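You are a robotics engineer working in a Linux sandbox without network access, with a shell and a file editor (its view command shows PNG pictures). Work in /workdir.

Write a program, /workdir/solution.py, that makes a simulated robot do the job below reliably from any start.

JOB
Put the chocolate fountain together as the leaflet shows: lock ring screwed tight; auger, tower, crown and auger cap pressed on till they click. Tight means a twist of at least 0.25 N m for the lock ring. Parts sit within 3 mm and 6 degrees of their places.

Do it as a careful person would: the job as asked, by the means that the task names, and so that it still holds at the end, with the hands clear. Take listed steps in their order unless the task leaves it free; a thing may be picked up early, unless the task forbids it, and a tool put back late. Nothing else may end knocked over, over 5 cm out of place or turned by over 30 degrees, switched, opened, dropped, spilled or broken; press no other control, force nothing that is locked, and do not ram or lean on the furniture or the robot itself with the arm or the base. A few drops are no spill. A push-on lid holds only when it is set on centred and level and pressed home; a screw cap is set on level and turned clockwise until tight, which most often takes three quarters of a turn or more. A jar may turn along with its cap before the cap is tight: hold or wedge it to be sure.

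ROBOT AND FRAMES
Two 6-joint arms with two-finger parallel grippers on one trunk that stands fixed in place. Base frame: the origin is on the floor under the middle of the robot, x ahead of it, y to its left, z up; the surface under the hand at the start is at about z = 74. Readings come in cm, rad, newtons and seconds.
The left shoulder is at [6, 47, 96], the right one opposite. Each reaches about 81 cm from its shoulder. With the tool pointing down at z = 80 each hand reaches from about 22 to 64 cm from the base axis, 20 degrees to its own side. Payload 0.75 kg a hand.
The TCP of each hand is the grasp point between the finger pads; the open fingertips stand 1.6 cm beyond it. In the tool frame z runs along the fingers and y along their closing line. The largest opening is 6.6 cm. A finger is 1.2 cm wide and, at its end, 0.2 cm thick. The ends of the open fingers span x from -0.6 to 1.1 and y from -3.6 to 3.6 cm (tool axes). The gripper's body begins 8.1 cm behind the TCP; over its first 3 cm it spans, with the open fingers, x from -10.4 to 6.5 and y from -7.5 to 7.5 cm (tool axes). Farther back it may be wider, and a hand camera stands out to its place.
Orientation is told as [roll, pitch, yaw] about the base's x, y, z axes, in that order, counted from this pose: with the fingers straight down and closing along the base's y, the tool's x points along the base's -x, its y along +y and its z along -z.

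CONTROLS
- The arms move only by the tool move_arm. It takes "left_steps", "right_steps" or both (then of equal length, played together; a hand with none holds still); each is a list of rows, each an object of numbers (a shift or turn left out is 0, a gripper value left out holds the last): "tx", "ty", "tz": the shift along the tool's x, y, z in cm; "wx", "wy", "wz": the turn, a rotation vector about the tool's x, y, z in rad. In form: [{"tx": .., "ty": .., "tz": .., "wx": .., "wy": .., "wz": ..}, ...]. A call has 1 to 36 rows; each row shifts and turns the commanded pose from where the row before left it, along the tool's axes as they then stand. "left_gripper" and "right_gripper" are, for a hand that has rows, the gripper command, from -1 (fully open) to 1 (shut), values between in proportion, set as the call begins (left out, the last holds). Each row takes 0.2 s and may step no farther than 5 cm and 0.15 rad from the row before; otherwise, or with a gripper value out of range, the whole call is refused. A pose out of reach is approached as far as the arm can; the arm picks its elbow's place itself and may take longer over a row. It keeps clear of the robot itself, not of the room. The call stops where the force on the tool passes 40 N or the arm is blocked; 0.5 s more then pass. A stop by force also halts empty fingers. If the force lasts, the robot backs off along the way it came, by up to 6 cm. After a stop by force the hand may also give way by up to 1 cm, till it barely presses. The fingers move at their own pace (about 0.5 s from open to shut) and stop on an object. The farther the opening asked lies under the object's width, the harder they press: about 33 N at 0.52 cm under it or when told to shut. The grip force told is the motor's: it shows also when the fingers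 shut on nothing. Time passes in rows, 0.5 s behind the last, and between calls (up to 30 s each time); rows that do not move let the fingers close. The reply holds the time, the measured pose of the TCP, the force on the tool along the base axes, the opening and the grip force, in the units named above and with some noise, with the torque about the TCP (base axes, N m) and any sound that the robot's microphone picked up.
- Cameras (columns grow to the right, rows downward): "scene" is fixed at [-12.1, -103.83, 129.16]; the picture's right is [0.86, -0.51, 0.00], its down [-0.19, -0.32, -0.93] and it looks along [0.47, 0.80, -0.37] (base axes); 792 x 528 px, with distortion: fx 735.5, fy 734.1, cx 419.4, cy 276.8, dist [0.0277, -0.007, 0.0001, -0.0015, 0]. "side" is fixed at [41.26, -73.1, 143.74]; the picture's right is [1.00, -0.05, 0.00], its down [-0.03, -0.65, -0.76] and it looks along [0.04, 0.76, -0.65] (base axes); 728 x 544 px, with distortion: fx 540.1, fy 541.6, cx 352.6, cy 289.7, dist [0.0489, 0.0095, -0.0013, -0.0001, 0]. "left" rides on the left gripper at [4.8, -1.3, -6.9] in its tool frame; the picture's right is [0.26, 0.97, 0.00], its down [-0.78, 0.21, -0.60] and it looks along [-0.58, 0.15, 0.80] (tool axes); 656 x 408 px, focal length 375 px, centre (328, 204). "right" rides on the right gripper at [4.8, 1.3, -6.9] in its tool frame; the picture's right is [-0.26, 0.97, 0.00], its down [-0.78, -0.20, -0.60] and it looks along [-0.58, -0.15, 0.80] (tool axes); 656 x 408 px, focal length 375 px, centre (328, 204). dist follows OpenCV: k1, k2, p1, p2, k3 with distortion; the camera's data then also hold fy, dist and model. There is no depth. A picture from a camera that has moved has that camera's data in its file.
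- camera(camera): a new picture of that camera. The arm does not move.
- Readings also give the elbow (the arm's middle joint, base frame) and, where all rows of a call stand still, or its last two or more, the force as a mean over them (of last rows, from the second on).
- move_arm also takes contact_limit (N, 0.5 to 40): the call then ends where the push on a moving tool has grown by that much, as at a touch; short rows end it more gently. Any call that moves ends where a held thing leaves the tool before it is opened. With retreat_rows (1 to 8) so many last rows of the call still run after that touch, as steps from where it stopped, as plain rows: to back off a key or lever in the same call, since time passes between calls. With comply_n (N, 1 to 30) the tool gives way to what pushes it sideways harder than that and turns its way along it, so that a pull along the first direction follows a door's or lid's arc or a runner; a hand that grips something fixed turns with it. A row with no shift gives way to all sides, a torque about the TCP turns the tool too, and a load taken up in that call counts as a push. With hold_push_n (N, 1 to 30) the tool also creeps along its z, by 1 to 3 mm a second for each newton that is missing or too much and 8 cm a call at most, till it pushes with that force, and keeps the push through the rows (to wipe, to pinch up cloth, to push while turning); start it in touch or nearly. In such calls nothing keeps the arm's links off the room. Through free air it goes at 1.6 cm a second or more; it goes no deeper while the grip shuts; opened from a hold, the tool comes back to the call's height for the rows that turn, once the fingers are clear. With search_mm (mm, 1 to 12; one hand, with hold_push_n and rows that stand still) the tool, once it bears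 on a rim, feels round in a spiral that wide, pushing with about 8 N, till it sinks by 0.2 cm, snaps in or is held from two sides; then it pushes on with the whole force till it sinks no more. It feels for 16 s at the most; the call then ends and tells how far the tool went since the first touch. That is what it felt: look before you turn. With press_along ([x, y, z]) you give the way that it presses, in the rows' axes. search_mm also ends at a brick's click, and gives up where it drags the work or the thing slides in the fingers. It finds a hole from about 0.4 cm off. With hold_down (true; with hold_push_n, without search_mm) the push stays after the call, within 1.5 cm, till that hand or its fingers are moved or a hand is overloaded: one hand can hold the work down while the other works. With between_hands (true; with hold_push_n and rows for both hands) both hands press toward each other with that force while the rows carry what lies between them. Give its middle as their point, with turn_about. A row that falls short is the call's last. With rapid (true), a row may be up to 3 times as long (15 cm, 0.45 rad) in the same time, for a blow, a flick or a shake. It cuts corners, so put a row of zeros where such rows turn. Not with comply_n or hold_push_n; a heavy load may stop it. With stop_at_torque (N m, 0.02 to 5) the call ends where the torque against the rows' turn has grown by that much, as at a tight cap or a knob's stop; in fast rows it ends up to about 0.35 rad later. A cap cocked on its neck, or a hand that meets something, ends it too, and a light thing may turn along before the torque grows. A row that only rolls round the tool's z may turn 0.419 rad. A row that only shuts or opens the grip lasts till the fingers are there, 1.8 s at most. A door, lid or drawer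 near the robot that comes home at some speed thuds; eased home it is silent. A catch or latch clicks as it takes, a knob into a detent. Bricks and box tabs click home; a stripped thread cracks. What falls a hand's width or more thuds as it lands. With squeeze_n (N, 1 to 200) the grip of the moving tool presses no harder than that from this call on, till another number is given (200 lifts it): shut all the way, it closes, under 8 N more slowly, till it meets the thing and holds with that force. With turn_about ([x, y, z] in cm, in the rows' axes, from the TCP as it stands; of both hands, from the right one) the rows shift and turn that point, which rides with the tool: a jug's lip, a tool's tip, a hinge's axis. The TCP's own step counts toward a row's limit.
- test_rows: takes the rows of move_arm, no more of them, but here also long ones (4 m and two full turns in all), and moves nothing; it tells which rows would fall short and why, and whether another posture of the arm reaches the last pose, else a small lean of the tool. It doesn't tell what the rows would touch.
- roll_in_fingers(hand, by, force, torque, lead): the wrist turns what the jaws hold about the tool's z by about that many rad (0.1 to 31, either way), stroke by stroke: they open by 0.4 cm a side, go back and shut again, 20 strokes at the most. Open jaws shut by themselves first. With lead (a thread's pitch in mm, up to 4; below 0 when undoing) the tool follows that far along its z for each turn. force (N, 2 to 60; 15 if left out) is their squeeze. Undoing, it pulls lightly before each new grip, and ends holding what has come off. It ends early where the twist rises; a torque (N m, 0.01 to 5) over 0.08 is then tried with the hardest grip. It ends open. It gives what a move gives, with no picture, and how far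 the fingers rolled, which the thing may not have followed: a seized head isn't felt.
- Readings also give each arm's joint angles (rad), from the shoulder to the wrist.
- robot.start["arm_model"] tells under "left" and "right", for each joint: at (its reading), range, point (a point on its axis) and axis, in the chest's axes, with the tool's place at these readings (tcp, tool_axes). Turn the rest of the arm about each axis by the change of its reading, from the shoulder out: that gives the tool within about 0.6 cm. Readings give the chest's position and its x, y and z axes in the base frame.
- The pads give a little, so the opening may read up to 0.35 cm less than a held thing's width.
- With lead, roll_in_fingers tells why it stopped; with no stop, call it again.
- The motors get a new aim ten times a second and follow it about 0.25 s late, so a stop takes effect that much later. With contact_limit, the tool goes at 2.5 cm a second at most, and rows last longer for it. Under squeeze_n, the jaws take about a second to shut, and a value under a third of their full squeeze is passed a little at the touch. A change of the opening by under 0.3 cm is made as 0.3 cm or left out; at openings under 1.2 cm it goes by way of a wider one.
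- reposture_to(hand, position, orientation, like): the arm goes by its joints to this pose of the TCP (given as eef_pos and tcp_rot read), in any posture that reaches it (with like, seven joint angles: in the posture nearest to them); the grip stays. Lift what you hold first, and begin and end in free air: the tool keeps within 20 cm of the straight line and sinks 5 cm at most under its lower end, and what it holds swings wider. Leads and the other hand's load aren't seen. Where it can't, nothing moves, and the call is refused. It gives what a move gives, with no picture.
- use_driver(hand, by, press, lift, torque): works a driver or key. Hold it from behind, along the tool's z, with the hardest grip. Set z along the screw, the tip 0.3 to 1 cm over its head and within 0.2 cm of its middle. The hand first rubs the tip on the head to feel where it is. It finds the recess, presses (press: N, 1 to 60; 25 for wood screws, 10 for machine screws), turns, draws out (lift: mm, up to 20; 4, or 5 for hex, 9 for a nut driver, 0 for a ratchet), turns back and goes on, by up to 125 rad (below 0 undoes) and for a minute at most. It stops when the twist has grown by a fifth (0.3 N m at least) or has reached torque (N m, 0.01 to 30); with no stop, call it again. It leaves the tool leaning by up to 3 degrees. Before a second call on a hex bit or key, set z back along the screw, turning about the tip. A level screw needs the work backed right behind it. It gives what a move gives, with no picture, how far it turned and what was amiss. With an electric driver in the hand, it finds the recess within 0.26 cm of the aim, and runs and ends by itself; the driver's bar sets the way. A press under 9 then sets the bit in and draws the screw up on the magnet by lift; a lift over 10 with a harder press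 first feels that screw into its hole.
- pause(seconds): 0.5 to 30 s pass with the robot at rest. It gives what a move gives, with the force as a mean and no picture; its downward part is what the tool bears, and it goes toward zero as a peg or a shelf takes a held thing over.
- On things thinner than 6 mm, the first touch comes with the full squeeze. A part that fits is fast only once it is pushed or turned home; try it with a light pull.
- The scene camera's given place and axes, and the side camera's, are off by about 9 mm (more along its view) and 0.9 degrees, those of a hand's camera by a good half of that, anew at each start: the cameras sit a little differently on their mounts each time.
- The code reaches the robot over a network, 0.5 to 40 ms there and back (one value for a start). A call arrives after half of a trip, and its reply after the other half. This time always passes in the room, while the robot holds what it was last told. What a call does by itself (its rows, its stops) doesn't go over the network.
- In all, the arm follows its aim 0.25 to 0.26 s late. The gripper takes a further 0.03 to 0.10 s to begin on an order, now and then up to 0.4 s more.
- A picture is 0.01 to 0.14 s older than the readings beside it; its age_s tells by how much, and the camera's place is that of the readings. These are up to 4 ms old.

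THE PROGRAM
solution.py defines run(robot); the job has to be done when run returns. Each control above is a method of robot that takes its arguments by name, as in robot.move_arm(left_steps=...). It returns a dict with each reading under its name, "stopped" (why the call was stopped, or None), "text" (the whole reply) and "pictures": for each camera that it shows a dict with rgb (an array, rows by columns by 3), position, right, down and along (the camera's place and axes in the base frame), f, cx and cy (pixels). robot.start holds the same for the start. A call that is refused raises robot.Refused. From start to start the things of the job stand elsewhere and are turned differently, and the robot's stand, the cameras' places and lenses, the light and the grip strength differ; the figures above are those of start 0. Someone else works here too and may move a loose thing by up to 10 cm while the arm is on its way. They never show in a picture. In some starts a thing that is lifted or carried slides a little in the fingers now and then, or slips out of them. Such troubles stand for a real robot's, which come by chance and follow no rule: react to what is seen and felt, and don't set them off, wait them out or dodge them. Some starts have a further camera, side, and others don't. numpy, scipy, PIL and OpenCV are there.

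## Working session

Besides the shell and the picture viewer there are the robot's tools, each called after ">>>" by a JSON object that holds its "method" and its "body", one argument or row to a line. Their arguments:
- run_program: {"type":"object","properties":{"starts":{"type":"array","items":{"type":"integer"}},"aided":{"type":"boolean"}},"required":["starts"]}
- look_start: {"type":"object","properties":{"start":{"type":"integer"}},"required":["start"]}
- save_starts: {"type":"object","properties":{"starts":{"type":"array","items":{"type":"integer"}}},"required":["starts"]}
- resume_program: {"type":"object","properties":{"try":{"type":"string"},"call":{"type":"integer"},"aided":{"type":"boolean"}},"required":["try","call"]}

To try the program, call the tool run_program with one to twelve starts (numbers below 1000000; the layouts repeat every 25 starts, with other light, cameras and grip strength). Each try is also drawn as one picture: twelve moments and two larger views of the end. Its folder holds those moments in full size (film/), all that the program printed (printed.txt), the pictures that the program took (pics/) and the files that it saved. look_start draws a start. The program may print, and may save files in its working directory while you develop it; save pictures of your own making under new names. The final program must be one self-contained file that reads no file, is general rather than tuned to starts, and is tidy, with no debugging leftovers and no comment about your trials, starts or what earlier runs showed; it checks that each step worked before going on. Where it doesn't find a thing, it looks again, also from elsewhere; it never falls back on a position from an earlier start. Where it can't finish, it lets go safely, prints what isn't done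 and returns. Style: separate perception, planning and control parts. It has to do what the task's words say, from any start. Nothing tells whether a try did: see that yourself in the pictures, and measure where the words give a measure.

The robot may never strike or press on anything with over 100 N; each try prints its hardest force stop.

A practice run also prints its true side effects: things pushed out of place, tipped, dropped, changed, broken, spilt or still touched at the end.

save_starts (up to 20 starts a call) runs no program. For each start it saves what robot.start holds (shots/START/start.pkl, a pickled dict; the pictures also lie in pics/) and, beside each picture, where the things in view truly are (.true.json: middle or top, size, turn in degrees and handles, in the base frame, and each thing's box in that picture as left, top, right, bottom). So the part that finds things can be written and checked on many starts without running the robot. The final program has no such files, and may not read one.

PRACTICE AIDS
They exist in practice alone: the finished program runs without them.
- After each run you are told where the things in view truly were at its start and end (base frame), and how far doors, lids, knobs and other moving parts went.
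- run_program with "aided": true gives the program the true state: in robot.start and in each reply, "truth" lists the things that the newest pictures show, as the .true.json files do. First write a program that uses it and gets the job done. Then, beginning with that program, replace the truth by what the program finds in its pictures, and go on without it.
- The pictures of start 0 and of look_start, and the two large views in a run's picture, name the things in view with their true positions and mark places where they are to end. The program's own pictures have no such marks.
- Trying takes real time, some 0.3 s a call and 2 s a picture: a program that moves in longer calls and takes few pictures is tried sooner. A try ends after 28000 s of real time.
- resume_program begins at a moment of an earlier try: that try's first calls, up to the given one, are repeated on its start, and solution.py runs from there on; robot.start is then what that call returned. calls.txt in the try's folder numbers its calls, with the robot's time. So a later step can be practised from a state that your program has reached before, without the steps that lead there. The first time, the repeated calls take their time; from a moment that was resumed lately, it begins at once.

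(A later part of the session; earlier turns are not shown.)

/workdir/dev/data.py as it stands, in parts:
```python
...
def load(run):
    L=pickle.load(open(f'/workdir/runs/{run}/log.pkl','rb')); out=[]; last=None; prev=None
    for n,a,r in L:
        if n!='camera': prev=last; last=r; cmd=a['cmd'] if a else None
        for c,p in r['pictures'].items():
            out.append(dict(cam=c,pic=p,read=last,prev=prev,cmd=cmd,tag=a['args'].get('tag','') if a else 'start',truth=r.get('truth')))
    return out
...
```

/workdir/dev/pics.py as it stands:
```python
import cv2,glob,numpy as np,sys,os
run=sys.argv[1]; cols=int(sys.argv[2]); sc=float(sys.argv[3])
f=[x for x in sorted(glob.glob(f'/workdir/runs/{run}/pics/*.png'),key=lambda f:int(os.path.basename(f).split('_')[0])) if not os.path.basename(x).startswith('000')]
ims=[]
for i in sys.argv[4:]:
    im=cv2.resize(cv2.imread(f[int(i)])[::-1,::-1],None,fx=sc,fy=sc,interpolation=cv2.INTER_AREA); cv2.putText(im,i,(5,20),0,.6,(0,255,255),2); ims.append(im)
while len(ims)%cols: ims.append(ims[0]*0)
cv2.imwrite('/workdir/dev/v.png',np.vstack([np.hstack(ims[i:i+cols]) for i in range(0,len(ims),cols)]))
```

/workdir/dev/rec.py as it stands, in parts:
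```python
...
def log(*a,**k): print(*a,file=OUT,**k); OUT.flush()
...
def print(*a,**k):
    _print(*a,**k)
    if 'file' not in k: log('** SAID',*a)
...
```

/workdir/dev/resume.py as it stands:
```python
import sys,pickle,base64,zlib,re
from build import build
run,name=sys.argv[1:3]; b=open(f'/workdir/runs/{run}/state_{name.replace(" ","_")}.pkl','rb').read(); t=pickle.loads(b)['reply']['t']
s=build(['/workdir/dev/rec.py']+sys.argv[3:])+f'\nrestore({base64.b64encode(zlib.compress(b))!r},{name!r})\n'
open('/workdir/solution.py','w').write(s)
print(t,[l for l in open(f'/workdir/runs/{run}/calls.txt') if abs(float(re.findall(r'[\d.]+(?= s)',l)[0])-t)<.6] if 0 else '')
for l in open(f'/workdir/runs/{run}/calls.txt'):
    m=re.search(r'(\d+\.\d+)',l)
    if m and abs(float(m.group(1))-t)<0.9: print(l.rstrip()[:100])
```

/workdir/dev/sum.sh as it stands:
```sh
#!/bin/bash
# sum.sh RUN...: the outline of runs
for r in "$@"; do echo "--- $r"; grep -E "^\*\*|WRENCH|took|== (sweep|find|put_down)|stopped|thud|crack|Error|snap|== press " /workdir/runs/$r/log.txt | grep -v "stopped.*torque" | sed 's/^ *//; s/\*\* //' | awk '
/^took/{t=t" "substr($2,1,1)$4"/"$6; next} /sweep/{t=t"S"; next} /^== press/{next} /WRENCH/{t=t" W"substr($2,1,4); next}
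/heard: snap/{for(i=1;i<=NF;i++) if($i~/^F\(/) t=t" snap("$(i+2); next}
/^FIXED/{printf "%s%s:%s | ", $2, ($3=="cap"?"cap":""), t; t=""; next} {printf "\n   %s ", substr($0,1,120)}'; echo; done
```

>>> {"method": "run_program", "body": {
  "starts": [83,84,85,86,87,88,89,101,104,105],
  "aided": true
}}

```text
start 83: the program ran to its end; ended at 665 s after 672 calls; force stops 0; side effects: none; picture: runs/042_start83/film.png
truly, at the start (base frame, cm): fountain base middle [52.5, 6.1, 79.0], turned 165.0 degrees; fountain basin middle [35.7, 43.6, 76.0], turned 105.0 degrees; sealing ring middle [32.7, 0.6, 74.4], turned 149.0 degrees; large tier middle [36.9, -13.6, 75.8], turned 177.0 degrees; medium tier middle [54.4, -13.8, 75.5], turned 35.0 degrees; small tier middle [32.8, -30.6, 75.3], turned -126.0 degrees; lock ring middle [38.0, 9.9, 74.7], turned 28.0 degrees; auger middle [51.0, 40.6, 82.8], turned 88.0 degrees; fountain tower middle [65.4, -32.3, 76.2], turned -47.0 degrees; fountain crown middle [49.3, -27.0, 75.3], turned -134.0 degrees; auger cap middle [55.8, 26.1, 74.9], turned -54.0 degrees; basket slat middle [43.5, -45.7, 76.4], turned 0.0 degrees; basket slat middle [43.5, -48.9, 76.4], turned 0.0 degrees
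truly, at the end (base frame, cm): fountain base middle [51.5, 6.5, 79.0], turned 162.0 degrees; fountain basin middle [51.5, 6.5, 82.2], turned 62.0 degrees; sealing ring middle [51.5, 6.5, 81.0], turned 169.0 degrees; large tier middle [51.5, 6.5, 86.5], turned 166.0 degrees; medium tier middle [51.5, 6.5, 90.2], turned 55.0 degrees; small tier middle [51.6, 6.5, 93.7], turned 16.0 degrees; lock ring middle [51.5, 6.5, 82.1], turned 22.0 degrees; auger middle [51.5, 6.5, 90.9], turned 62.0 degrees; fountain tower middle [51.5, 6.5, 89.6], turned -140.0 degrees; fountain crown middle [51.5, 6.5, 96.7], turned -116.0 degrees; auger cap middle [51.5, 6.5, 99.1], turned -66.0 degrees; basket slat middle [43.5, -45.7, 76.4], turned 0.0 degrees; basket slat middle [43.5, -48.9, 76.4], turned 0.0 degrees; basket slat middle [43.5, -52.1, 76.4], turned 0.0 degrees; slat block middle [43.5, -50.5, 74.9], turned -90.0 degrees; basket slat middle [43.5, -55.3, 76.4], turned 0.0 degrees
The fountain is put together.

start 84: the program ran to its end; ended at 651 s after 629 calls; force stops 0; side effects: none; picture: runs/042_start84/film.png
truly, at the start (base frame, cm): fountain base middle [37.4, 6.7, 79.0], turned 160.0 degrees; fountain basin middle [37.1, 28.0, 76.0], turned 86.0 degrees; sealing ring middle [53.6, 18.4, 74.4], turned -156.0 degrees; large tier middle [35.3, -15.9, 75.8], turned 78.0 degrees; medium tier middle [55.3, 0.2, 75.5], turned 1.0 degrees; small tier middle [36.4, -37.3, 75.3], turned 94.0 degrees; lock ring middle [69.5, 30.5, 74.7], turned 72.0 degrees; auger middle [61.9, 40.8, 82.8], turned 77.0 degrees; fountain tower middle [58.5, -35.8, 76.2], turned 15.0 degrees; fountain crown middle [55.6, -21.7, 75.3], turned -104.0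 degrees; auger cap middle [43.7, 47.9, 74.9], turned 20.0 degrees; auger block middle [61.9, 40.8, 74.9], turned -103.0 degrees
truly, at the end (base frame, cm): fountain base middle [37.4, 6.7, 79.0], turned 159.0 degrees; fountain basin middle [37.4, 6.7, 82.2], turned 68.0 degrees; sealing ring middle [37.4, 6.7, 81.0], turned -177.0 degrees; large tier middle [37.4, 6.7, 86.5], turned 65.0 degrees; medium tier middle [37.3, 6.7, 90.2], turned 1.0 degrees; small tier middle [37.4, 6.7, 93.7], turned -117.0 degrees; lock ring middle [37.4, 6.7, 82.1], turned 0.0 degrees; auger middle [37.4, 6.7, 90.9], turned 42.0 degrees; fountain tower middle [37.4, 6.7, 89.6], turned -131.0 degrees; fountain crown middle [37.4, 6.7, 96.7], turned -73.0 degrees; auger cap middle [37.4, 6.7, 99.1], turned -30.0 degrees; basket slat middle [43.5, -45.7, 76.4], turned 0.0 degrees; basket slat middle [43.5, -48.9, 76.4], turned 0.0 degrees; basket slat middle [43.5, -52.1, 76.4], turned 0.0 degrees; slat block middle [43.5, -50.5, 74.9], turned -90.0 degrees; basket slat middle [43.5, -55.3, 76.4], turned 0.0 degrees
The fountain is put together.

start 85: the program ran to its end; ended at 666 s after 633 calls; force stops 0; side effects: none; picture: runs/042_start85/film.png
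truly, at the start (base frame, cm): fountain base middle [35.3, 7.7, 79.0], turned 136.0 degrees; fountain basin middle [36.5, 31.8, 76.0], turned 179.0 degrees; sealing ring middle [51.1, 14.2, 74.4], turned -135.0 degrees; large tier middle [35.2, -13.4, 75.8], turned 96.0 degrees; medium tier middle [56.6, -10.6, 75.5], turned 174.0 degrees; small tier middle [36.4, -35.0, 75.3], turned -137.0 degrees; lock ring middle [53.5, 3.5, 74.7], turned -149.0 degrees; auger middle [55.4, 39.4, 82.8], turned 90.0 degrees; fountain tower middle [55.0, -34.2, 76.2], turned 78.0 degrees; fountain crown middle [67.4, -26.4, 75.3], turned -133.0 degrees; auger cap middle [60.1, 12.0, 74.9], turned -177.0 degrees; basket slat middle [43.5, -45.7, 76.4], turned 0.0 degrees
truly, at the end (base frame, cm): fountain base middle [35.3, 7.7, 79.0], turned 136.0 degrees; fountain basin middle [35.3, 7.8, 82.2], turned 151.0 degrees; sealing ring middle [35.3, 7.8, 81.0], turned -84.0 degrees; large tier middle [35.3, 7.8, 86.5], turned 82.0 degrees; medium tier middle [35.3, 7.8, 90.2], turned -156.0 degrees; small tier middle [35.3, 7.8, 93.7], turned -86.0 degrees; lock ring middle [35.3, 7.7, 82.1], turned -119.0 degrees; auger middle [35.3, 7.7, 90.9], turned 50.0 degrees; fountain tower middle [35.3, 7.7, 89.6], turned -116.0 degrees; fountain crown middle [35.3, 7.7, 96.7], turned -86.0 degrees; auger cap middle [35.3, 7.7, 99.1], turned 158.0 degrees; basket slat middle [43.5, -45.7, 76.4], turned 0.0 degrees; basket slat middle [43.5, -48.9, 76.4], turned 0.0 degrees; basket slat middle [43.5, -52.1, 76.4], turned 0.0 degrees; slat block middle [43.5, -50.5, 74.9], turned -90.0 degrees; basket slat middle [43.5, -55.3, 76.4], turned 0.0 degrees
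The fountain is put together.

start 86: the program ran to its end; ended at 731 s after 734 calls; force stops 0; side effects: none; picture: runs/042_start86/film.png
truly, at the start (base frame, cm): fountain base middle [53.0, 0.8, 79.0], turned 2.0 degrees; fountain basin middle [36.6, 33.7, 76.0], turned -174.0 degrees; sealing ring middle [32.3, 14.4, 74.4], turned 178.0 degrees; large tier middle [34.7, 1.6, 75.8], turned 82.0 degrees; medium tier middle [50.6, -16.2, 75.5], turned -70.0 degrees; small tier middle [42.8, -34.4, 75.3], turned 161.0 degrees; lock ring middle [51.1, 26.1, 74.7], turned -26.0 degrees; auger middle [53.2, 34.3, 82.8], turned 86.0 degrees; fountain tower middle [36.0, -20.9, 76.2], turned -112.0 degrees; fountain crown middle [59.0, -31.8, 75.3], turned 166.0 degrees; auger cap middle [53.9, 12.0, 74.9], turned -154.0 degrees; auger block middle [53.2, 34.3, 74.9], turned -94.0 degrees; basket slat middle [43.5, -45.7, 76.4], turned 0.0 degrees
truly, at the end (base frame, cm): fountain base middle [51.9, 0.5, 79.0], turned -8.0 degrees; fountain basin middle [52.0, 0.5, 82.2], turned 155.0 degrees; sealing ring middle [52.0, 0.5, 81.0], turned -145.0 degrees; large tier middle [52.0, 0.5, 86.5], turned 110.0 degrees; medium tier middle [51.9, 0.5, 90.2], turned -55.0 degrees; small tier middle [52.0, 0.5, 93.7], turned -169.0 degrees; lock ring middle [51.9, 0.5, 82.1], turned -117.0 degrees; auger middle [51.9, 0.5, 90.9], turned 55.0 degrees; fountain tower middle [51.9, 0.5, 89.6], turned -125.0 degrees; fountain crown middle [51.9, 0.5, 96.7], turned -165.0 degrees; auger cap middle [51.9, 0.5, 99.1], turned -113.0 degrees; basket slat middle [43.5, -45.7, 76.4], turned 0.0 degrees; basket slat middle [43.5, -48.9, 76.4],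 turned 0.0 degrees; basket slat middle [43.5, -52.1, 76.4], turned 0.0 degrees; slat block middle [43.5, -50.5, 74.9], turned -90.0 degrees; basket slat middle [43.5, -55.3, 76.4], turned 0.0 degrees
large tier: the large tier is not where it was
The fountain is put together.

start 87: the program ran to its end; ended at 707 s after 659 calls; force stops 0; side effects: none; picture: runs/042_start87/film.png
truly, at the start (base frame, cm): fountain base middle [43.9, 13.8, 79.0], turned 79.0 degrees; fountain basin middle [36.7, 33.7, 76.0], turned 95.0 degrees; sealing ring middle [57.5, 24.7, 74.4], turned -82.0 degrees; large tier middle [34.5, -8.3, 75.8], turned 81.0 degrees; medium tier middle [54.8, -11.3, 75.5], turned -12.0 degrees; small tier middle [32.7, -33.5, 75.3], turned 95.0 degrees; lock ring middle [59.2, 6.9, 74.7], turned -48.0 degrees; auger middle [64.6, 32.4, 82.8], turned 102.0 degrees; fountain tower middle [64.4, -27.0, 76.2], turned 170.0 degrees; fountain crown middle [42.5, -27.9, 75.3], turned -128.0 degrees; auger cap middle [51.5, 27.0, 74.9], turned -155.0 degrees; auger block middle [64.6, 32.4, 74.9], turned -78.0 degrees
truly, at the end (base frame, cm): fountain base middle [43.6, 13.6, 79.0], turned 72.0 degrees; fountain basin middle [43.6, 13.7, 82.2], turned 83.0 degrees; sealing ring middle [43.6, 13.7, 81.0], turned -131.0 degrees; large tier middle [43.6, 13.6, 86.5], turned 52.0 degrees; medium tier middle [43.6, 13.7, 90.2], turned 17.0 degrees; small tier middle [43.6, 13.6, 93.7], turned -113.0 degrees; lock ring middle [43.6, 13.6, 82.1], turned -42.0 degrees; auger middle [43.6, 13.6, 90.9], turned 79.0 degrees; fountain tower middle [43.6, 13.6, 89.6], turned -122.0 degrees; fountain crown middle [43.6, 13.6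, 96.7], turned -104.0 degrees; auger cap middle [43.6, 13.6, 99.1], turned -128.0 degrees; basket slat middle [43.5, -45.7, 76.4], turned 0.0 degrees; basket slat middle [43.5, -48.9, 76.4], turned 0.0 degrees; basket slat middle [43.5, -52.1, 76.4], turned 0.0 degrees; slat block middle [43.5, -50.5, 74.9], turned -90.0 degrees; basket slat middle [43.5, -55.3, 76.4], turned 0.0 degrees
large tier: the right hand has lost its load
The fountain is put together.

start 88: the program ran to its end; ended at 750 s after 797 calls; force stops 0; side effects: none; picture: runs/042_start88/film.png
truly, at the start (base frame, cm): fountain base middle [42.1, 5.7, 79.0], turned 57.0 degrees; fountain basin middle [36.7, 32.6, 76.0], turned -96.0 degrees; sealing ring middle [62.9, 44.7, 74.4], turned 74.0 degrees; large tier middle [34.5, -14.8, 75.8], turned 90.0 degrees; medium tier middle [50.3, -13.9, 75.5], turned 91.0 degrees; small tier middle [36.1, -32.6, 75.3], turned -157.0 degrees; lock ring middle [70.9, 33.4, 74.7], turned 150.0 degrees; auger middle [54.3, 34.8, 82.8], turned 111.0 degrees; fountain tower middle [52.1, -26.6, 76.2], turned 134.0 degrees; fountain crown middle [62.7, -39.0, 75.3], turned -99.0 degrees; auger cap middle [46.7, 49.4, 74.9], turned 60.0 degrees; auger block middle [54.3, 34.8, 74.9], turned -69.0 degrees; fountain leaflet middle [76.5, 5.4, 87.3], turned -85.0 degrees
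truly, at the end (base frame, cm): fountain base middle [42.1, 5.7, 79.0], turned 57.0 degrees; fountain basin middle [42.0, 5.7, 82.2], turned -109.0 degrees; sealing ring middle [62.8, 42.3, 76.3], turned 0.0 degrees; large tier middle [34.5, -14.8, 75.8], turned 90.0 degrees; medium tier middle [50.3, -13.9, 75.5], turned 91.0 degrees; small tier middle [36.1, -32.6, 75.3], turned -157.0 degrees; lock ring middle [70.9, 33.4, 74.7], turned 150.0 degrees; auger middle [54.3, 34.8, 82.8], turned 111.0 degrees; fountain tower middle [52.1, -26.6, 76.2], turned 134.0 degrees; fountain crown middle [62.7, -39.0, 75.3], turned -99.0 degrees; auger cap middle [46.7, 49.4, 74.9], turned 60.0 degrees; basket slat middle [43.5, -45.7, 76.4], turned 0.0 degrees; basket slat middle [43.5, -48.9, 76.4], turned 0.0 degrees; basket slat middle [43.5, -52.1, 76.4], turned 0.0 degrees; slat block middle [43.5, -50.5, 74.9], turned -90.0 degrees; basket slat middle [43.5, -55.3, 76.4], turned 0.0 degrees
sealing ring: the sealing ring is not seen between the fingers
sealing ring: the sealing ring is nowhere to be seen
sealing ring: the sealing ring is nowhere to be seen
sealing ring: the sealing ring is nowhere to be seen
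sealing ring: the sealing ring is nowhere to be seen
sealing ring: the sealing ring is nowhere to be seen
sealing ring: the sealing ring is nowhere to be seen
sealing ring: the sealing ring is nowhere to be seen
sealing ring: the sealing ring is nowhere to be seen
sealing ring: the sealing ring is nowhere to be seen
sealing ring: the sealing ring is nowhere to be seen
sealing ring: the sealing ring is nowhere to be seen
sealing ring: the sealing ring is nowhere to be seen
sealing ring: the sealing ring is nowhere to be seen
Not put on: sealing ring, lock ring, auger, tower, large tier, medium tier, small tier, crown, auger cap

start 89: the program ran to its end; ended at 753 s after 704 calls; force stops 1, the hardest at 47 N; side effects: none; picture: runs/042_start89/film.png
truly, at the start (base frame, cm): fountain base middle [41.1, 5.9, 79.0], turned -172.0 degrees; fountain basin middle [36.6, 31.6, 76.0], turned 82.0 degrees; sealing ring middle [31.1, 49.4, 74.4], turned -8.0 degrees; large tier middle [35.5, -12.3, 75.8], turned 88.0 degrees; medium tier middle [53.2, -14.4, 75.5], turned -121.0 degrees; small tier middle [34.7, -28.1, 75.3], turned 108.0 degrees; lock ring middle [53.4, 22.9, 74.7], turned -97.0 degrees; auger middle [60.3, 37.2, 82.8], turned 75.0 degrees; fountain tower middle [36.0, -38.8, 76.2], turned -163.0 degrees; fountain crown middle [53.9, -31.3, 75.3], turned 16.0 degrees; auger cap middle [51.3, 39.1, 74.9], turned -39.0 degrees; auger block middle [60.3, 37.2, 74.9], turned -105.0 degrees; fountain leaflet middle [75.0, 4.6, 87.3], turned -81.0 degrees
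truly, at the end (base frame, cm): fountain base middle [41.0, 5.9, 79.0], turned -174.0 degrees; fountain basin middle [41.0, 6.0, 82.2], turned 54.0 degrees; sealing ring middle [41.0, 5.8, 81.0], turned -151.0 degrees; large tier middle [41.0, 5.9, 86.5], turned 68.0 degrees; medium tier middle [41.0, 5.9, 90.2], turned -102.0 degrees; small tier middle [41.0, 5.9, 93.7], turned 103.0 degrees; lock ring middle [41.0, 5.9, 82.1], turned -127.0 degrees; auger middle [41.0, 5.9, 90.9], turned 39.0 degrees; fountain tower middle [41.0, 5.9, 89.6], turned -133.0 degrees; fountain crown middle [41.0, 5.9, 96.7], turned 69.0 degrees; auger cap middle [41.0, 5.9, 99.1], turned -84.0 degrees; basket slat middle [43.5, -45.7, 76.4], turned 0.0 degrees; basket slat middle [43.5, -48.9, 76.4], turned 0.0 degrees; basket slat middle [43.5, -52.1, 76.4], turned 0.0 degrees; slat block middle [43.5, -50.5, 74.9], turned -90.0 degrees; basket slat middle [43.5, -55.3, 76.4], turned 0.0 degrees
basin: the basin is not where it was
sealing ring: the left arm was stopped
sealing ring: the sealing ring is not where it was
crown: the right hand has lost its load
The fountain is put together.

start 101: the program ran to its end; ended at 727 s after 700 calls; force stops 0; side effects: none; picture: runs/042_start101/film.png
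truly, at the start (base frame, cm): fountain base middle [34.7, 3.9, 79.0], turned -29.0 degrees; fountain basin middle [36.3, 26.0, 76.0], turned 172.0 degrees; sealing ring middle [62.3, 9.8, 74.4], turned 117.0 degrees; large tier middle [33.8, -17.9, 75.8], turned 97.0 degrees; medium tier middle [58.3, -13.4, 75.5], turned 66.0 degrees; small tier middle [39.9, -36.0, 75.3], turned 72.0 degrees; lock ring middle [72.8, 30.7, 74.7], turned 33.0 degrees; auger middle [51.5, 33.3, 82.8], turned 93.0 degrees; fountain tower middle [49.5, -22.1, 76.2], turned 157.0 degrees; fountain crown middle [51.6, 1.3, 75.3], turned -87.0 degrees; auger cap middle [59.9, 42.9, 74.9], turned -64.0 degrees; auger block middle [51.5, 33.3, 74.9], turned -87.0 degrees
truly, at the end (base frame, cm): fountain base middle [34.5, 4.0, 79.0], turned -30.0 degrees; fountain basin middle [34.4, 3.9, 82.2], turned 151.0 degrees; sealing ring middle [34.5, 3.9, 81.0], turned 91.0 degrees; large tier middle [34.5, 4.0, 86.5], turned 66.0 degrees; medium tier middle [34.5, 4.0, 90.2], turned 94.0 degrees; small tier middle [34.5, 4.0, 93.7], turned 132.0 degrees; lock ring middle [34.5, 4.0, 82.1], turned -16.0 degrees; auger middle [34.5, 4.0, 90.9], turned 48.0 degrees; fountain tower middle [34.5, 4.0, 89.6], turned 170.0 degrees; fountain crown middle [34.5, 4.0, 96.7], turned -116.0 degrees; auger cap middle [34.5, 4.0, 99.1], turned -110.0 degrees; basket slat middle [43.5, -45.7, 76.4], turned 0.0 degrees; basket slat middle [43.5, -48.9, 76.4], turned 0.0 degrees; basket slat middle [43.5, -52.1, 76.4], turned 0.0 degrees; slat block middle [43.5, -50.5, 74.9], turned -90.0 degrees; basket slat middle [43.5, -55.3, 76.4], turned 0.0 degrees
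The fountain is put together.

start 104: the program ran to its end; ended at 667 s after 650 calls; force stops 0; side effects: none; picture: runs/042_start104/film.png
truly, at the start (base frame, cm): fountain base middle [38.0, 5.5, 79.0], turned -49.0 degrees; fountain basin middle [36.9, 29.4, 76.0], turned 87.0 degrees; sealing ring middle [69.3, 25.7, 74.4], turned 39.0 degrees; large tier middle [36.4, -14.0, 75.8], turned 89.0 degrees; medium tier middle [59.8, -7.2, 75.5], turned 95.0 degrees; small tier middle [48.5, -27.4, 75.3], turned 11.0 degrees; lock ring middle [63.0, 7.7, 74.7], turned 53.0 degrees; auger middle [55.4, 42.5, 82.8], turned 70.0 degrees; fountain tower middle [62.1, -32.7, 76.2], turned -73.0 degrees; fountain crown middle [35.0, -26.7, 75.3], turned 60.0 degrees; auger cap middle [52.9, 24.4, 74.9], turned 31.0 degrees; auger block middle [55.4, 42.5, 74.9], turned -110.0 degrees
truly, at the end (base frame, cm): fountain base middle [37.8, 5.8, 79.0], turned -53.0 degrees; fountain basin middle [37.8, 5.8, 82.2], turned 66.0 degrees; sealing ring middle [37.8, 5.8, 81.0], turned 1.0 degrees; large tier middle [37.8, 5.8, 86.5], turned -2.0 degrees; medium tier middle [37.8, 5.8, 90.2], turned 120.0 degrees; small tier middle [37.8, 5.8, 93.7], turned 41.0 degrees; lock ring middle [37.8, 5.8, 82.1], turned 20.0 degrees; auger middle [37.8, 5.8, 90.9], turned 29.0 degrees; fountain tower middle [37.8, 5.8, 89.6], turned -128.0 degrees; fountain crown middle [37.8, 5.8, 96.7], turned 73.0 degrees; auger cap middle [37.8, 5.8, 99.1], turned 18.0 degrees; basket slat middle [43.5, -45.7, 76.4], turned 0.0 degrees; basket slat middle [43.5, -48.9, 76.4], turned 0.0 degrees; basket slat middle [43.5, -52.1, 76.4], turned 0.0 degrees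; slat block middle [43.5, -50.5, 74.9], turned -90.0 degrees; basket slat middle [43.5, -55.3, 76.4], turned 0.0 degrees
basin: the basin is not where it was
The fountain is put together.

start 105: the program ran to its end; ended at 657 s after 645 calls; force stops 0; side effects: none; picture: runs/042_start105/film.png
truly, at the start (base frame, cm): fountain base middle [38.4, 12.4, 79.0], turned 105.0 degrees; fountain basin middle [36.8, 37.6, 76.0], turned 99.0 degrees; sealing ring middle [48.9, 58.2, 74.4], turned 177.0 degrees; large tier middle [37.0, -8.2, 75.8], turned 97.0 degrees; medium tier middle [60.1, -13.7, 75.5], turned -48.0 degrees; small tier middle [32.1, -31.9, 75.3], turned -102.0 degrees; lock ring middle [31.0, 53.0, 74.7], turned -132.0 degrees; auger middle [52.5, 39.9, 82.8], turned 53.0 degrees; fountain tower middle [54.5, -33.7, 76.2], turned 3.0 degrees; fountain crown middle [34.7, -21.5, 75.3], turned -105.0 degrees; auger cap middle [50.6, 51.1, 74.9], turned 17.0 degrees; auger block middle [52.5, 39.9, 74.9], turned -127.0 degrees; fountain leaflet middle [73.9, 20.8, 87.3], turned -81.0 degrees
truly, at the end (base frame, cm): fountain base middle [38.4, 12.4, 79.0], turned 105.0 degrees; fountain basin middle [38.4, 12.3, 82.2], turned 63.0 degrees; sealing ring middle [38.4, 12.4, 81.0], turned 127.0 degrees; large tier middle [38.4, 12.5, 86.5], turned 116.0 degrees; medium tier middle [38.5, 12.4, 90.2], turned -17.0 degrees; small tier middle [38.4, 12.4, 93.7], turned -119.0 degrees; lock ring middle [38.4, 12.4, 82.1], turned -180.0 degrees; auger middle [38.4, 12.4, 90.9], turned 21.0 degrees; fountain tower middle [38.4, 12.4, 89.6], turned -128.0 degrees; fountain crown middle [38.4, 12.4, 96.7], turned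 -103.0 degrees; auger cap middle [38.4, 12.4, 99.1], turned -19.0 degrees; basket slat middle [43.5, -40.7, 76.4], turned 0.0 degrees; basket slat middle [43.5, -43.9, 76.4], turned 0.0 degrees; basket slat middle [43.5, -47.1, 76.4], turned 0.0 degrees; basket slat middle [43.5, -50.3, 76.4], turned 0.0 degrees; slat block middle [43.5, -45.5, 74.9], turned -90.0 degrees
The fountain is put together.
```

```bash
cd /workdir/dev; sed -n '/mount sealing/,/find sealing/p' ../runs/042_start88/log.txt | head -40 | cut -c1-170; echo; sed -n '/mount sealing/,/bring sealing/p' ../runs/042_start89/log.txt | head -70 | cut -c1-220
```

```text
== mount sealing ring
== take sealing ring
  #78 t=98.9 repo r0 (28.00 -39.74 105.71) F(5 2 1) T0.06 w 6.6 0.0
  #79 t=100.0 move l1 (34.44 0.18 91.00) F(1 -1 -2) T0.03 w 6.42 0.1
  #80 t=102.2 repo l0 (61.64 45.17 95.92) F(0 0 -3) T-0.01 w 6.42 0.1
  #81 t=103.4 repo l0 (62.24 44.87 81.98) F(2 2 2) T0.07 w 6.42 0.0
  #82 P37 l sealing ring:0.75/178 
  #83 t=104.6 move l3 (62.82 44.82 78.68) F(-9 1 2) T0.06 w 6.42 0.0
  #84 P38 l sealing ring:0.82/255 
  #85 t=105.9 move l3 (63.10 44.81 76.15) F(-9 0 2) T0.03 w 6.42 0.1
  #86 P39 l sealing ring:0.89/368 
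  #87 t=106.8 move l1 (63.01 44.74 76.00) F(6 -0 -0) T0.00 w 6.42 0.0
    settled True (0.04 -0.01 0.04) (0.0 -0.0) q (2 52 67 -0 51 5)
    took left tilt 8 cost 0.0
  #88 t=108.4 move l1 (62.85 44.61 75.86) F(-0 -0 -0) T0.01 w 3.66 2.8
== bring sealing ring
  #89 t=110.0 move l5 (62.91 44.60 80.93) F(-1 -0 -4) T0.07 w 3.94 0.2
  #90 P40 l sealing ring:0.16/282 NOT ['sealing ring']
  #91 P41 l sealing ring:0.42/193 NOT ['sealing ring']
  #92 P42 l sealing ring:0.37/209 NOT ['sealing ring']
  #93 t=112.0 move l5 (62.64 44.68 76.60) F(-12 1 14) T-0.07 w 3.94 0.0
== let_go sealing ring
  #94 t=112.9 move l1 (62.61 44.72 75.85) F(-4 0 10) T-0.06 w 6.42 0.1
  #95 t=114.7 move l6 (61.78 44.74 81.66) F(11 0 -3) T0.00 w 6.45 0.1
** SAID sealing ring: the sealing ring is not seen between the fingers
== free_hands sealing ring
== mount sealing ring
== find sealing ring
== mount sealing ring
== find sealing ring
== mount sealing ring
== find sealing ring
== mount sealing ring
== find sealing ring
== mount sealing ring
== find sealing ring
== mount sealing ring
== find sealing ring
== mount sealing ring
== find sealing ring

== mount sealing ring
== take sealing ring
  #89 t=112.1 repo r0 (27.53 -39.59 105.76) F(4 2 2) T0.07 w 6.6 0.0
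  #90 t=113.0 move l1 (33.82 0.93 90.57) F(3 -6 -2) T0.09 w 6.4 0.0
  #91 t=115.8 repo l0 (30.50 49.27 81.84) F(5 -0 -3) T0.00 w 6.4 0.0
  #92 P40 l sealing ring:0.73/191 auger:0.84/25 
  #93 t=117.1 move l3 (30.89 49.20 78.41) F(-4 0 2) T-0.07 w 6.4 0.1
  #94 P41 l sealing ring:0.87/303 
  #95 t=118.3 move l3 (31.15 48.92 76.12) F(-4 -0 3) T0.05 w 6.4 0.0
  #96 P42 l sealing ring:0.90/375 
  #97 t=119.1 move l1 (31.17 49.08 76.03) F(-1 0 2) T-0.05 w 6.4 0.0
  #98 t=119.8 move l1 (31.12 49.03 75.97) F(-1 -1 2) T0.03 w 6.4 0.0
    settled True (0.05 0.05 -0.08) (0.0 -0.0) q (-5 13 148 1 12 -7)
    took left tilt 8 cost 0.0
  #99 t=121.7 move l1 (31.18 49.12 75.99) F(-0 1 1) T0.00 w 3.85 0.1
== bring sealing ring
== mount sealing ring
== take sealing ring
  #111 t=136.2 repo l0 (37.99 33.97 81.59) F(-5 4 0) T-0.06 w 6.38 0.0
  #112 P47 l lock ring:0.91/119 sealing ring:0.00/197 NOT ['sealing ring']
** SAID sealing ring: the sealing ring is not where it was
== free_hands sealing ring
  #113 t=137.8 move l5 (37.92 33.97 87.46) F(-0 0 -4) T0.05 w 6.38 0.1
== mount sealing ring
== find sealing ring
  #114 t=138.7 move l1 (37.98 33.87 87.63) F(1 -0 -3) T0.00 w 6.38 0.0
  #115 t=140.4 repo l0 (36.95 34.52 101.77) F(-7 2 -2) T-0.10 w 6.38 0.1
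  #116 P48 l lock ring:0.92/85 auger cap:1.00/28 auger:0.80/50 
sealing ring spotted:0.73/85   #117 t=141.5 move l1 (36.95 34.52 101.79) F(-7 3 -2) T-0.10 w 6.38 0.1
  #118 t=143.6 repo l0 (22.14 48.91 91.81) F(4 -1 0) T0.05 w 6.38 0.0
  #119 P49 l sealing ring:0.69/121 auger:0.90/49 
== take sealing ring
  #120 t=147.7 repo l0 (31.26 47.85 81.71) F(-5 3 2) T0.03 w 6.38 0.0
  #121 P50 l sealing ring:0.78/199 
  #122 t=148.9 move l3 (31.13 48.51 78.43) F(2 -1 3) T-0.04 w 6.38 0.0
  #123 P51 l sealing ring:0.87/302 
  #124 t=150.1 move l3 (31.24 49.06 76.03) F(-2 -1 3) T0.00 w 6.38 0.1
  #125 P52 l sealing ring:0.93/379 
    settled True (0.10 0.05 -0.08) (0.1 -0.3) q (8 16 142 -37 28 132)
    took left tilt 16 cost 2.3
  #126 t=151.4 move l1 (31.27 49.21 75.96) F(-4 0 4) T-0.04 w 3.72 1.4
== bring sealing ring
```

```bash
cd /workdir/dev; ./sum.sh 042_start{83,84,85,86,87,89,101,104,105}
```

```text
--- 042_start83
basin: l10/0.0 | sealing: l16/0.0S | lock: l24/0.0 l30/3.0 W0.60 | auger: l90/0.0 snap(18) | tower: r-90/3.4 snap(20) | large: r55/0.4 | medium: r55/0.2 | small: r50/0.8 | crown: r50/0.4 l28/0.7 snap(22) | augercap: l30/0.0S l28/0.7 snap(12) | 
   SAID The fountain is put together. 
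--- 042_start84
basin: l0/0.0 | sealing: l0/0.0 | lock: l30/0.7 l0/1.2 W0.51 | auger: l15/0.0 snap(14) | tower: r-90/4.3S snap(24) | large: r55/0.6 | medium: r50/0.3 | small: r40/0.4 | crown: r40/0.0 l12/0.1 snap(22) | augercap: l10/0.0 l12/0.1 snap(15) | 
   SAID The fountain is put together. 
--- 042_start85
basin: l10/0.0 | sealing: l16/0.1 | lock: l30/1.4 l0/1.2 W0.64 | auger: l90/0.0 snap(25) | tower: r65/0.4 snap(16) | large: r55/0.4 | medium: r50/0.1 | small: r30/0.2 | crown: r40/0.0S l12/0.1 snap(20) | augercap: l30/0.0S l12/0.1 snap(15) | 
   SAID The fountain is put together. 
--- 042_start86
basin: l30/0.0 | sealing: l24/1.1S | lock: l24/0.4 l30/4.8 W0.55 | auger: l45/0.0 snap(25) | tower: r-75/0.8S snap(20) | 
   SAID large tier: the large tier is not where it was 
   == find large tier large: l55/1.7 | medium: r50/0.1 | small: r45/0.0S | crown: r40/0.1 l36/1.2 snap(25) | augercap: l40/0.2S l36/1.3 snap(20) | 
   SAID The fountain is put together. 
--- 042_start87

   CUT OFF lock ring 
   == put_down lock ring basin: l30/0.8 l0/0.0 | sealing: l0/0.3 | lock: l24/0.0 l16/1.2 W0.50 | auger: l75/0.0 snap(22) | tower: r65/0.6 snap(16) | 
   #376 t=434.0 move r5 (35.27 -8.93 83.51) F(1 0 1) T-0.05 w 0.0 21.8 stopped in row 5 (right hand): the held thing left t 
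   SAID large tier: the right hand has lost its load 
   == find large tier large: r55/0.6 r60/1.7S | medium: r55/0.4 | small: r50/1.8S | crown: r50/0.9 l12/0.1 snap(14) | augercap: l20/0.1 l12/0.1 snap(15) | 
   SAID The fountain is put together. 
--- 042_start89

   SAID basin: the basin is not where it was 
   == find basin basin: l0/0.0 | 
   #104 t=125.5 move l5 (31.07 49.16 76.59) F(-1 1 6) T-0.07 w 3.89 0.8 stopped in row 5 (left hand): the force on the tool 
   SAID sealing ring: the left arm was stopped 
   == put_down sealing ring 
   SAID sealing ring: the sealing ring is not where it was 
   == find sealing ring sealing: l8/0.0 l16/2.3 | lock: l8/0.0 l0/1.2 W0.57 | auger: l15/0.0 snap(29) | tower: r-60/1.5 snap(18) | large: r55/0.7S | medium: r50/0.1SSS | small: r40/0.1 | 
   #576 t=636.4 move r5 (53.62 -32.05 81.75) F(0 0 1) T-0.08 w 0.0 22.8 stopped in row 5 (right hand): the held thing left  
   SAID crown: the right hand has lost its load 
   == find crown crown: r45/0.1 r40/1.2 l12/0.1 snap(15) | augercap: l20/0.0 l20/0.4 snap(22) | 
   SAID The fountain is put together. 
--- 042_start101
basin: l10/0.0 | sealing: l30/3.4 | lock: l35/3.4S l0/1.2 W0.62 | auger: l60/0.0SS snap(25) | tower: r-75/1.2 snap(17) | large: r55/0.5 | medium: r50/0.1 | small: r45/0.0 | crown: r45/0.7 l12/0.1 snap(20) | augercap: l10/0.0 l12/0.1 snap(14) | 
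   SAID The fountain is put together. 
--- 042_start104

   SAID basin: the basin is not where it was 
   == find basin basin: l10/0.0 | sealing: l24/2.1 | lock: l35/2.4 l0/1.2 W0.58 | auger: l15/0.0 snap(15) | tower: r65/0.9 snap(22) | large: r55/0.8 | medium: r55/0.2 | small: r45/0.0 | crown: r30/0.0 l12/0.1 snap(26) | augercap: l10/0.0 l12/0.1 snap(18) | 
   SAID The fountain is put together. 
--- 042_start105
basin: l30/0.0 | sealing: l16/0.0 | lock: l0/0.0 l0/1.2 W0.70 | auger: l75/0.0 snap(17) | tower: r-75/2.2 snap(22) | large: r55/0.5 | medium: r50/0.1 | small: r50/1.6 | crown: r45/0.2 l12/0.1 snap(22) | augercap: l20/0.0 l12/0.1 snap(22) | 
   SAID The fountain is put together. 
```

```bash
cd /workdir/dev; sed -n '/#99 /,/#111 /p' ../runs/042_start89/log.txt | cut -c1-330;  python pics.py 042_start88 3 0.7 39 40 43 ; cp v.png v2.png; python pics.py 042_start89 3 0.7 42 43 46; python -c "
import cv2,numpy as np
cv2.imwrite('v.png',np.vstack([cv2.imread('v2.png'),cv2.imread('v.png')]))
import pickle
for run,a,b in (('042_start88',86,97),('042_start89',96,104),('041_start77',84,90)):
  L=pickle.load(open(f'../runs/{run}/log.pkl','rb'))
  for i in range(a,b+1):
    n,k,r=L[i]
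    print(run,i,n,k.get('left_gripper'),[ (t['centre'],t['tilt']) for t in r.get('truth',[]) if t['name']=='sealing ring'] if n=='camera' else '')
"
```

```text
  #99 t=121.7 move l1 (31.18 49.12 75.99) F(-0 1 1) T0.00 w 3.85 0.1
== bring sealing ring
  #100 t=123.2 move l5 (31.12 49.23 80.91) F(-1 -2 -4) T0.04 w 3.87 0.0
  #101 P43 l sealing ring:0.16/309 NOT ['sealing ring']
  #102 P44 l sealing ring:0.35/237 NOT ['sealing ring']
  #103 P45 l sealing ring:0.34/237 NOT ['sealing ring']
  #104 t=125.5 move l5 (31.07 49.16 76.59) F(-1 1 6) T-0.07 w 3.89 0.8 stopped in row 5 (left hand): the force on the tool passed its limit at 47 N (the readings are from after the stop); the commanded pose is now the measured one
** SAID sealing ring: the left arm was stopped
== free_hands sealing ring
  #105 t=126.6 move l3 (31.07 49.15 76.59) F(-3 -1 -1) T-0.05 w 3.87 0.0
== put_down sealing ring
  #106 t=128.0 repo l0 (37.86 33.93 80.84) F(-5 3 2) T-0.07 w 3.87 0.0
  #107 P46 l sealing ring:0.19/367 NOT ['sealing ring']
  #108 t=130.5 move l9 (37.79 33.95 75.76) F(-5 2 7) T0.00 w 3.87 0.0
== let_go sealing ring
  #109 t=132.2 move l1 (37.90 34.12 75.78) F(-0 1 1) T-0.07 w 6.38 0.0
  #110 t=133.8 move l5 (37.26 34.51 81.59) F(-1 0 -4) T-0.05 w 6.38 0.0
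== mount sealing ring
== take sealing ring
  #111 t=136.2 repo l0 (37.99 33.97 81.59) F(-5 4 0) T-0.06 w 6.38 0.0
042_start88 86 camera None [([62.9, 44.7, 74.4], 0)]
042_start88 87 move_arm None 
042_start88 88 move_arm -0.16666666666666674 
042_start88 89 move_arm None 
042_start88 90 camera None [([62.6, 44.6, 74.4], 0)]
042_start88 91 camera None [([62.6, 44.6, 74.4], 0)]
042_start88 92 camera None [([62.6, 44.6, 74.4], 0)]
042_start88 93 move_arm None 
042_start88 94 move_arm -0.9393939393939397 
042_start88 95 move_arm None 
042_start88 96 move_arm -1.0 
042_start88 97 reposture_to None 
042_start89 96 camera None [([31.1, 49.4, 74.4], 0)]
042_start89 97 move_arm None 
042_start89 98 move_arm None 
042_start89 99 move_arm -0.16666666666666674 
042_start89 100 move_arm None 
042_start89 101 camera None [([31.0, 49.4, 74.4], 0)]
042_start89 102 camera None [([31.0, 49.4, 74.4], 0)]
042_start89 103 camera None [([31.0, 49.4, 74.4], 0)]
042_start89 104 move_arm None 
041_start77 84 camera None [([61.5, 29.4, 74.4], 0)]
041_start77 85 move_arm None 
041_start77 86 move_arm -0.16666666666666674 
041_start77 87 move_arm None 
041_start77 88 camera None [([61.5, 29.6, 74.4], 0)]
041_start77 89 camera None [([61.5, 29.6, 74.4], 0)]
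041_start77 90 camera None [([61.5, 29.6, 74.4], 0)]
```

View /workdir/dev/v.png

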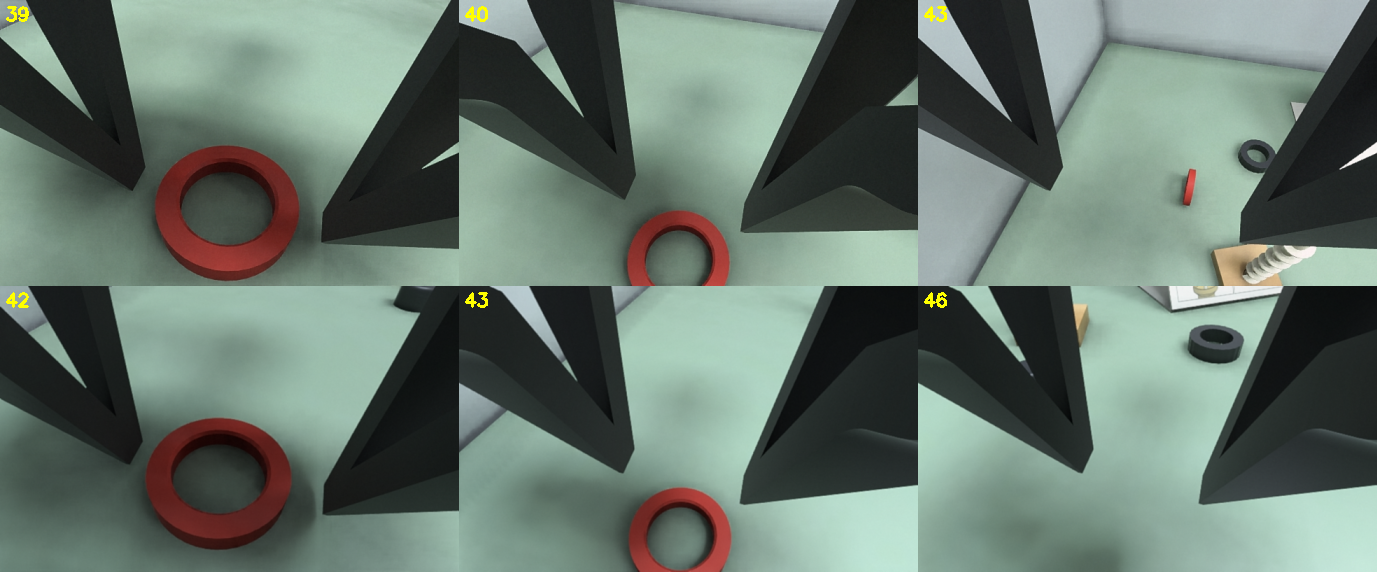

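```bash
cd /workdir/dev; python - <<'E'
import glob,re,numpy as np
held=[];empty=[]
for d in sorted(glob.glob('../runs/0[234][1237 8]_*')):
    if d[8:11] not in('027','028','033','041','042'): continue
    s=open(d+'/log.txt').read()
    for m in re.finditer(r'== bring sealing ring(.*?)(== let_go|\*\* SAID)',s,re.S):
        f=[float(x) for x in re.findall(r'(?:move|repo) l\d+ .* w [\d.]+ ([\d.]+)',m[1])]
        (held if len(f)>4 else empty).append((d[8:],f))
    empty.append((None,[float(x) for x in re.findall(r'w 6[\d.]+ ([\d.]+)',s)]))
h=np.array(sum((f for _,f in held),[])); print(len(h),np.sort(h)[:20])
print([e for e in empty if e[0]]); e=np.array(sum((f for n,f in empty if not n),[])); print(len(e),np.sort(e)[-20:])
E
cat drop.py res.sh
```

```text
482 [1.  1.1 1.1 1.1 1.2 1.2 1.2 1.3 1.3 1.3 1.3 1.3 1.3 1.4 1.4 1.4 1.4 1.4
 1.5 1.5]
[('033_start54', [0.0, 0.0]), ('041_start76', [2.5, 2.0]), ('041_start76', [1.8]), ('041_start77', [0.1, 0.0]), ('042_start88', [0.2, 0.0]), ('042_start89', [0.0, 0.8])]
7811 [0.3 0.3 0.3 0.3 0.3 0.3 0.4 0.4 0.5 0.5 0.5 0.5 0.5 0.6 0.7 0.8 1.  1.2
 2.4 2.5]
# dev only: lets a part fall, turned by an angle
import os
def dropper(name,angle,height,spot=None):
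    f=Job.lift; done=[]
    def lift(s,n):
        f(s,n)
        if n!=name or done: return
        done.append(1); m=s.model; h=s.grasp.hand; rider=m.local(n); room=s.scout.room(h); best=[]
        p=np.r_[spot if spot is not None else m.pose(n)[:2,3],TABLE+height]
        for a,yaw in itertools.product(range(angle,0,-10),range(0,360,15)):
            if best and yaw==0: break
            for spin in range(0,360,15):
                q=s.planner.posture(h,rider,spun(frame(p,rotation(yaw*DEG*Z)@rotation(a*DEG*Y)),spin*DEG))
                if q is not None and room.clearance(q,s.arm.width)>1: best.append((s.planner.strain(q)+.1*q[3]**2+5*m.arm(h,q)[0][2,1]**2,q))
        log('** DROP options',len(best),a+10)
        for _,q in sorted(best,key=lambda b:b[0])[:10]:
            if s.scout.visit(h,q): break
        s.arm.grip(OPENING); s.arm.send([],rest=5); s.arm.dropped=True; s.rig.view(h)
        log('\n** DROPPED',[ (t['centre'],t['tilt'],t['yaw']) for t in NOW.get('truth',[]) if TN.get(t['name'],t['name'])==n])
        s.scout.feel()
    Job.lift=lift
    g=Planner.blame
    Planner.blame=lambda s,gr: g(s,gr)+(0 if done else 3*abs(gr.tilt-.8))
SGN=[1]
def inverter(name,stages=2):
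    f=Job.mount; done=[]
    def mount(s,step):
        if step.name==name and not done:
            done.append(1); SGN[0]=-1
            try:
                for k in range(stages):
                    s.locate(name)
                    s.take(step,[g for g in s.planner.shifts(step) if g.tilt>(0.75,2.0)[k]]); s.lift(name); s.put_down(name); s.scene.doubtful.add(name)
                    s.rig.view(s.grasp.hand); log('\n** LAID',[ (t['centre'],t['tilt'],t['yaw']) for t in NOW.get('truth',[]) if TN.get(t['name'],t['name'])==name])
            finally: SGN[0]=1
            s.scene.lose(name)
        f(s,step)
    Job.mount=mount
def lost(name):
    f=revive
    def g(st,robot):
        now=robot.start; job=f(st,robot); job.rig.note(now)
        for h,a in job.arms.items(): a.aim=job.rig.poses[h]
        job.scene.lose(name); return job
    globals()['revive']=g
def only(name):
    f=Job.accomplish
    Job.accomplish=lambda s,action,step,*a: f(s,action,step,*a) if step.name==name else False
def wrench_test(forces,step_deg=2):
    st=STEPS[2]
    def w(arm,rider,goal):
        job=NOW['job']; m=job.model; room=job.scout.room(arm.hand)
        for f in forces:
            rider,goal=m.local(st.name),job.centred(st.name); z0=arm.pose[2,3]
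            arm.push(f,rider[:3,3]); start=arm.q; P0=arm.pose; out=['%.2f'%arm.rig.reply[arm.hand+'_wrist_torque'][2]]
            for angle in range(step_deg,6*step_deg+1,step_deg):
                q=m.reach(arm.hand,start,rider,spun(goal,-angle*DEG))
                arm.send([arm.aim_for(q,None,arm.lead(q,f,rider[:3,3]))]); r=arm.rig.reply
                out.append('%.2f/%.2f(%.0f,%.0fN)'%(arm.twist,r[arm.hand+'_wrist_torque'][2],-difference(arm.pose,P0)[5]/DEG,r[arm.hand+'_contact_force'][2]))
                if r[arm.hand+'_wrist_torque'][2]>.8: break
            dz=arm.pose[2,3]-z0
            arm.blend(arm.aim_for(arm.q) + (arm.chain.refined(arm.q, arm.aim) - arm.q) * [0, 0, 0, 0, 0, 0.5], 3)
            job.check(st); log('** W',f,*out,'dz %.2f'%dz,true_rel(st.name)[-26:])
            job.regrip(st.name,room,False,0)
        return 1
    Arm.wrench=w
    wrap(Job,'screw',before=lambda s,*a: NOW.update(job=s))
#!/bin/bash
# res.sh RUN step 'python line'
cat /workdir/dev/drop.py > /tmp/hook.py; echo "$3" >> /tmp/hook.py; cd /workdir/dev; python resume.py "$1" "$2" /tmp/hook.py
sed -i 's/awkward = pose/awkward = SGN[0] * pose/' /workdir/solution.py
```

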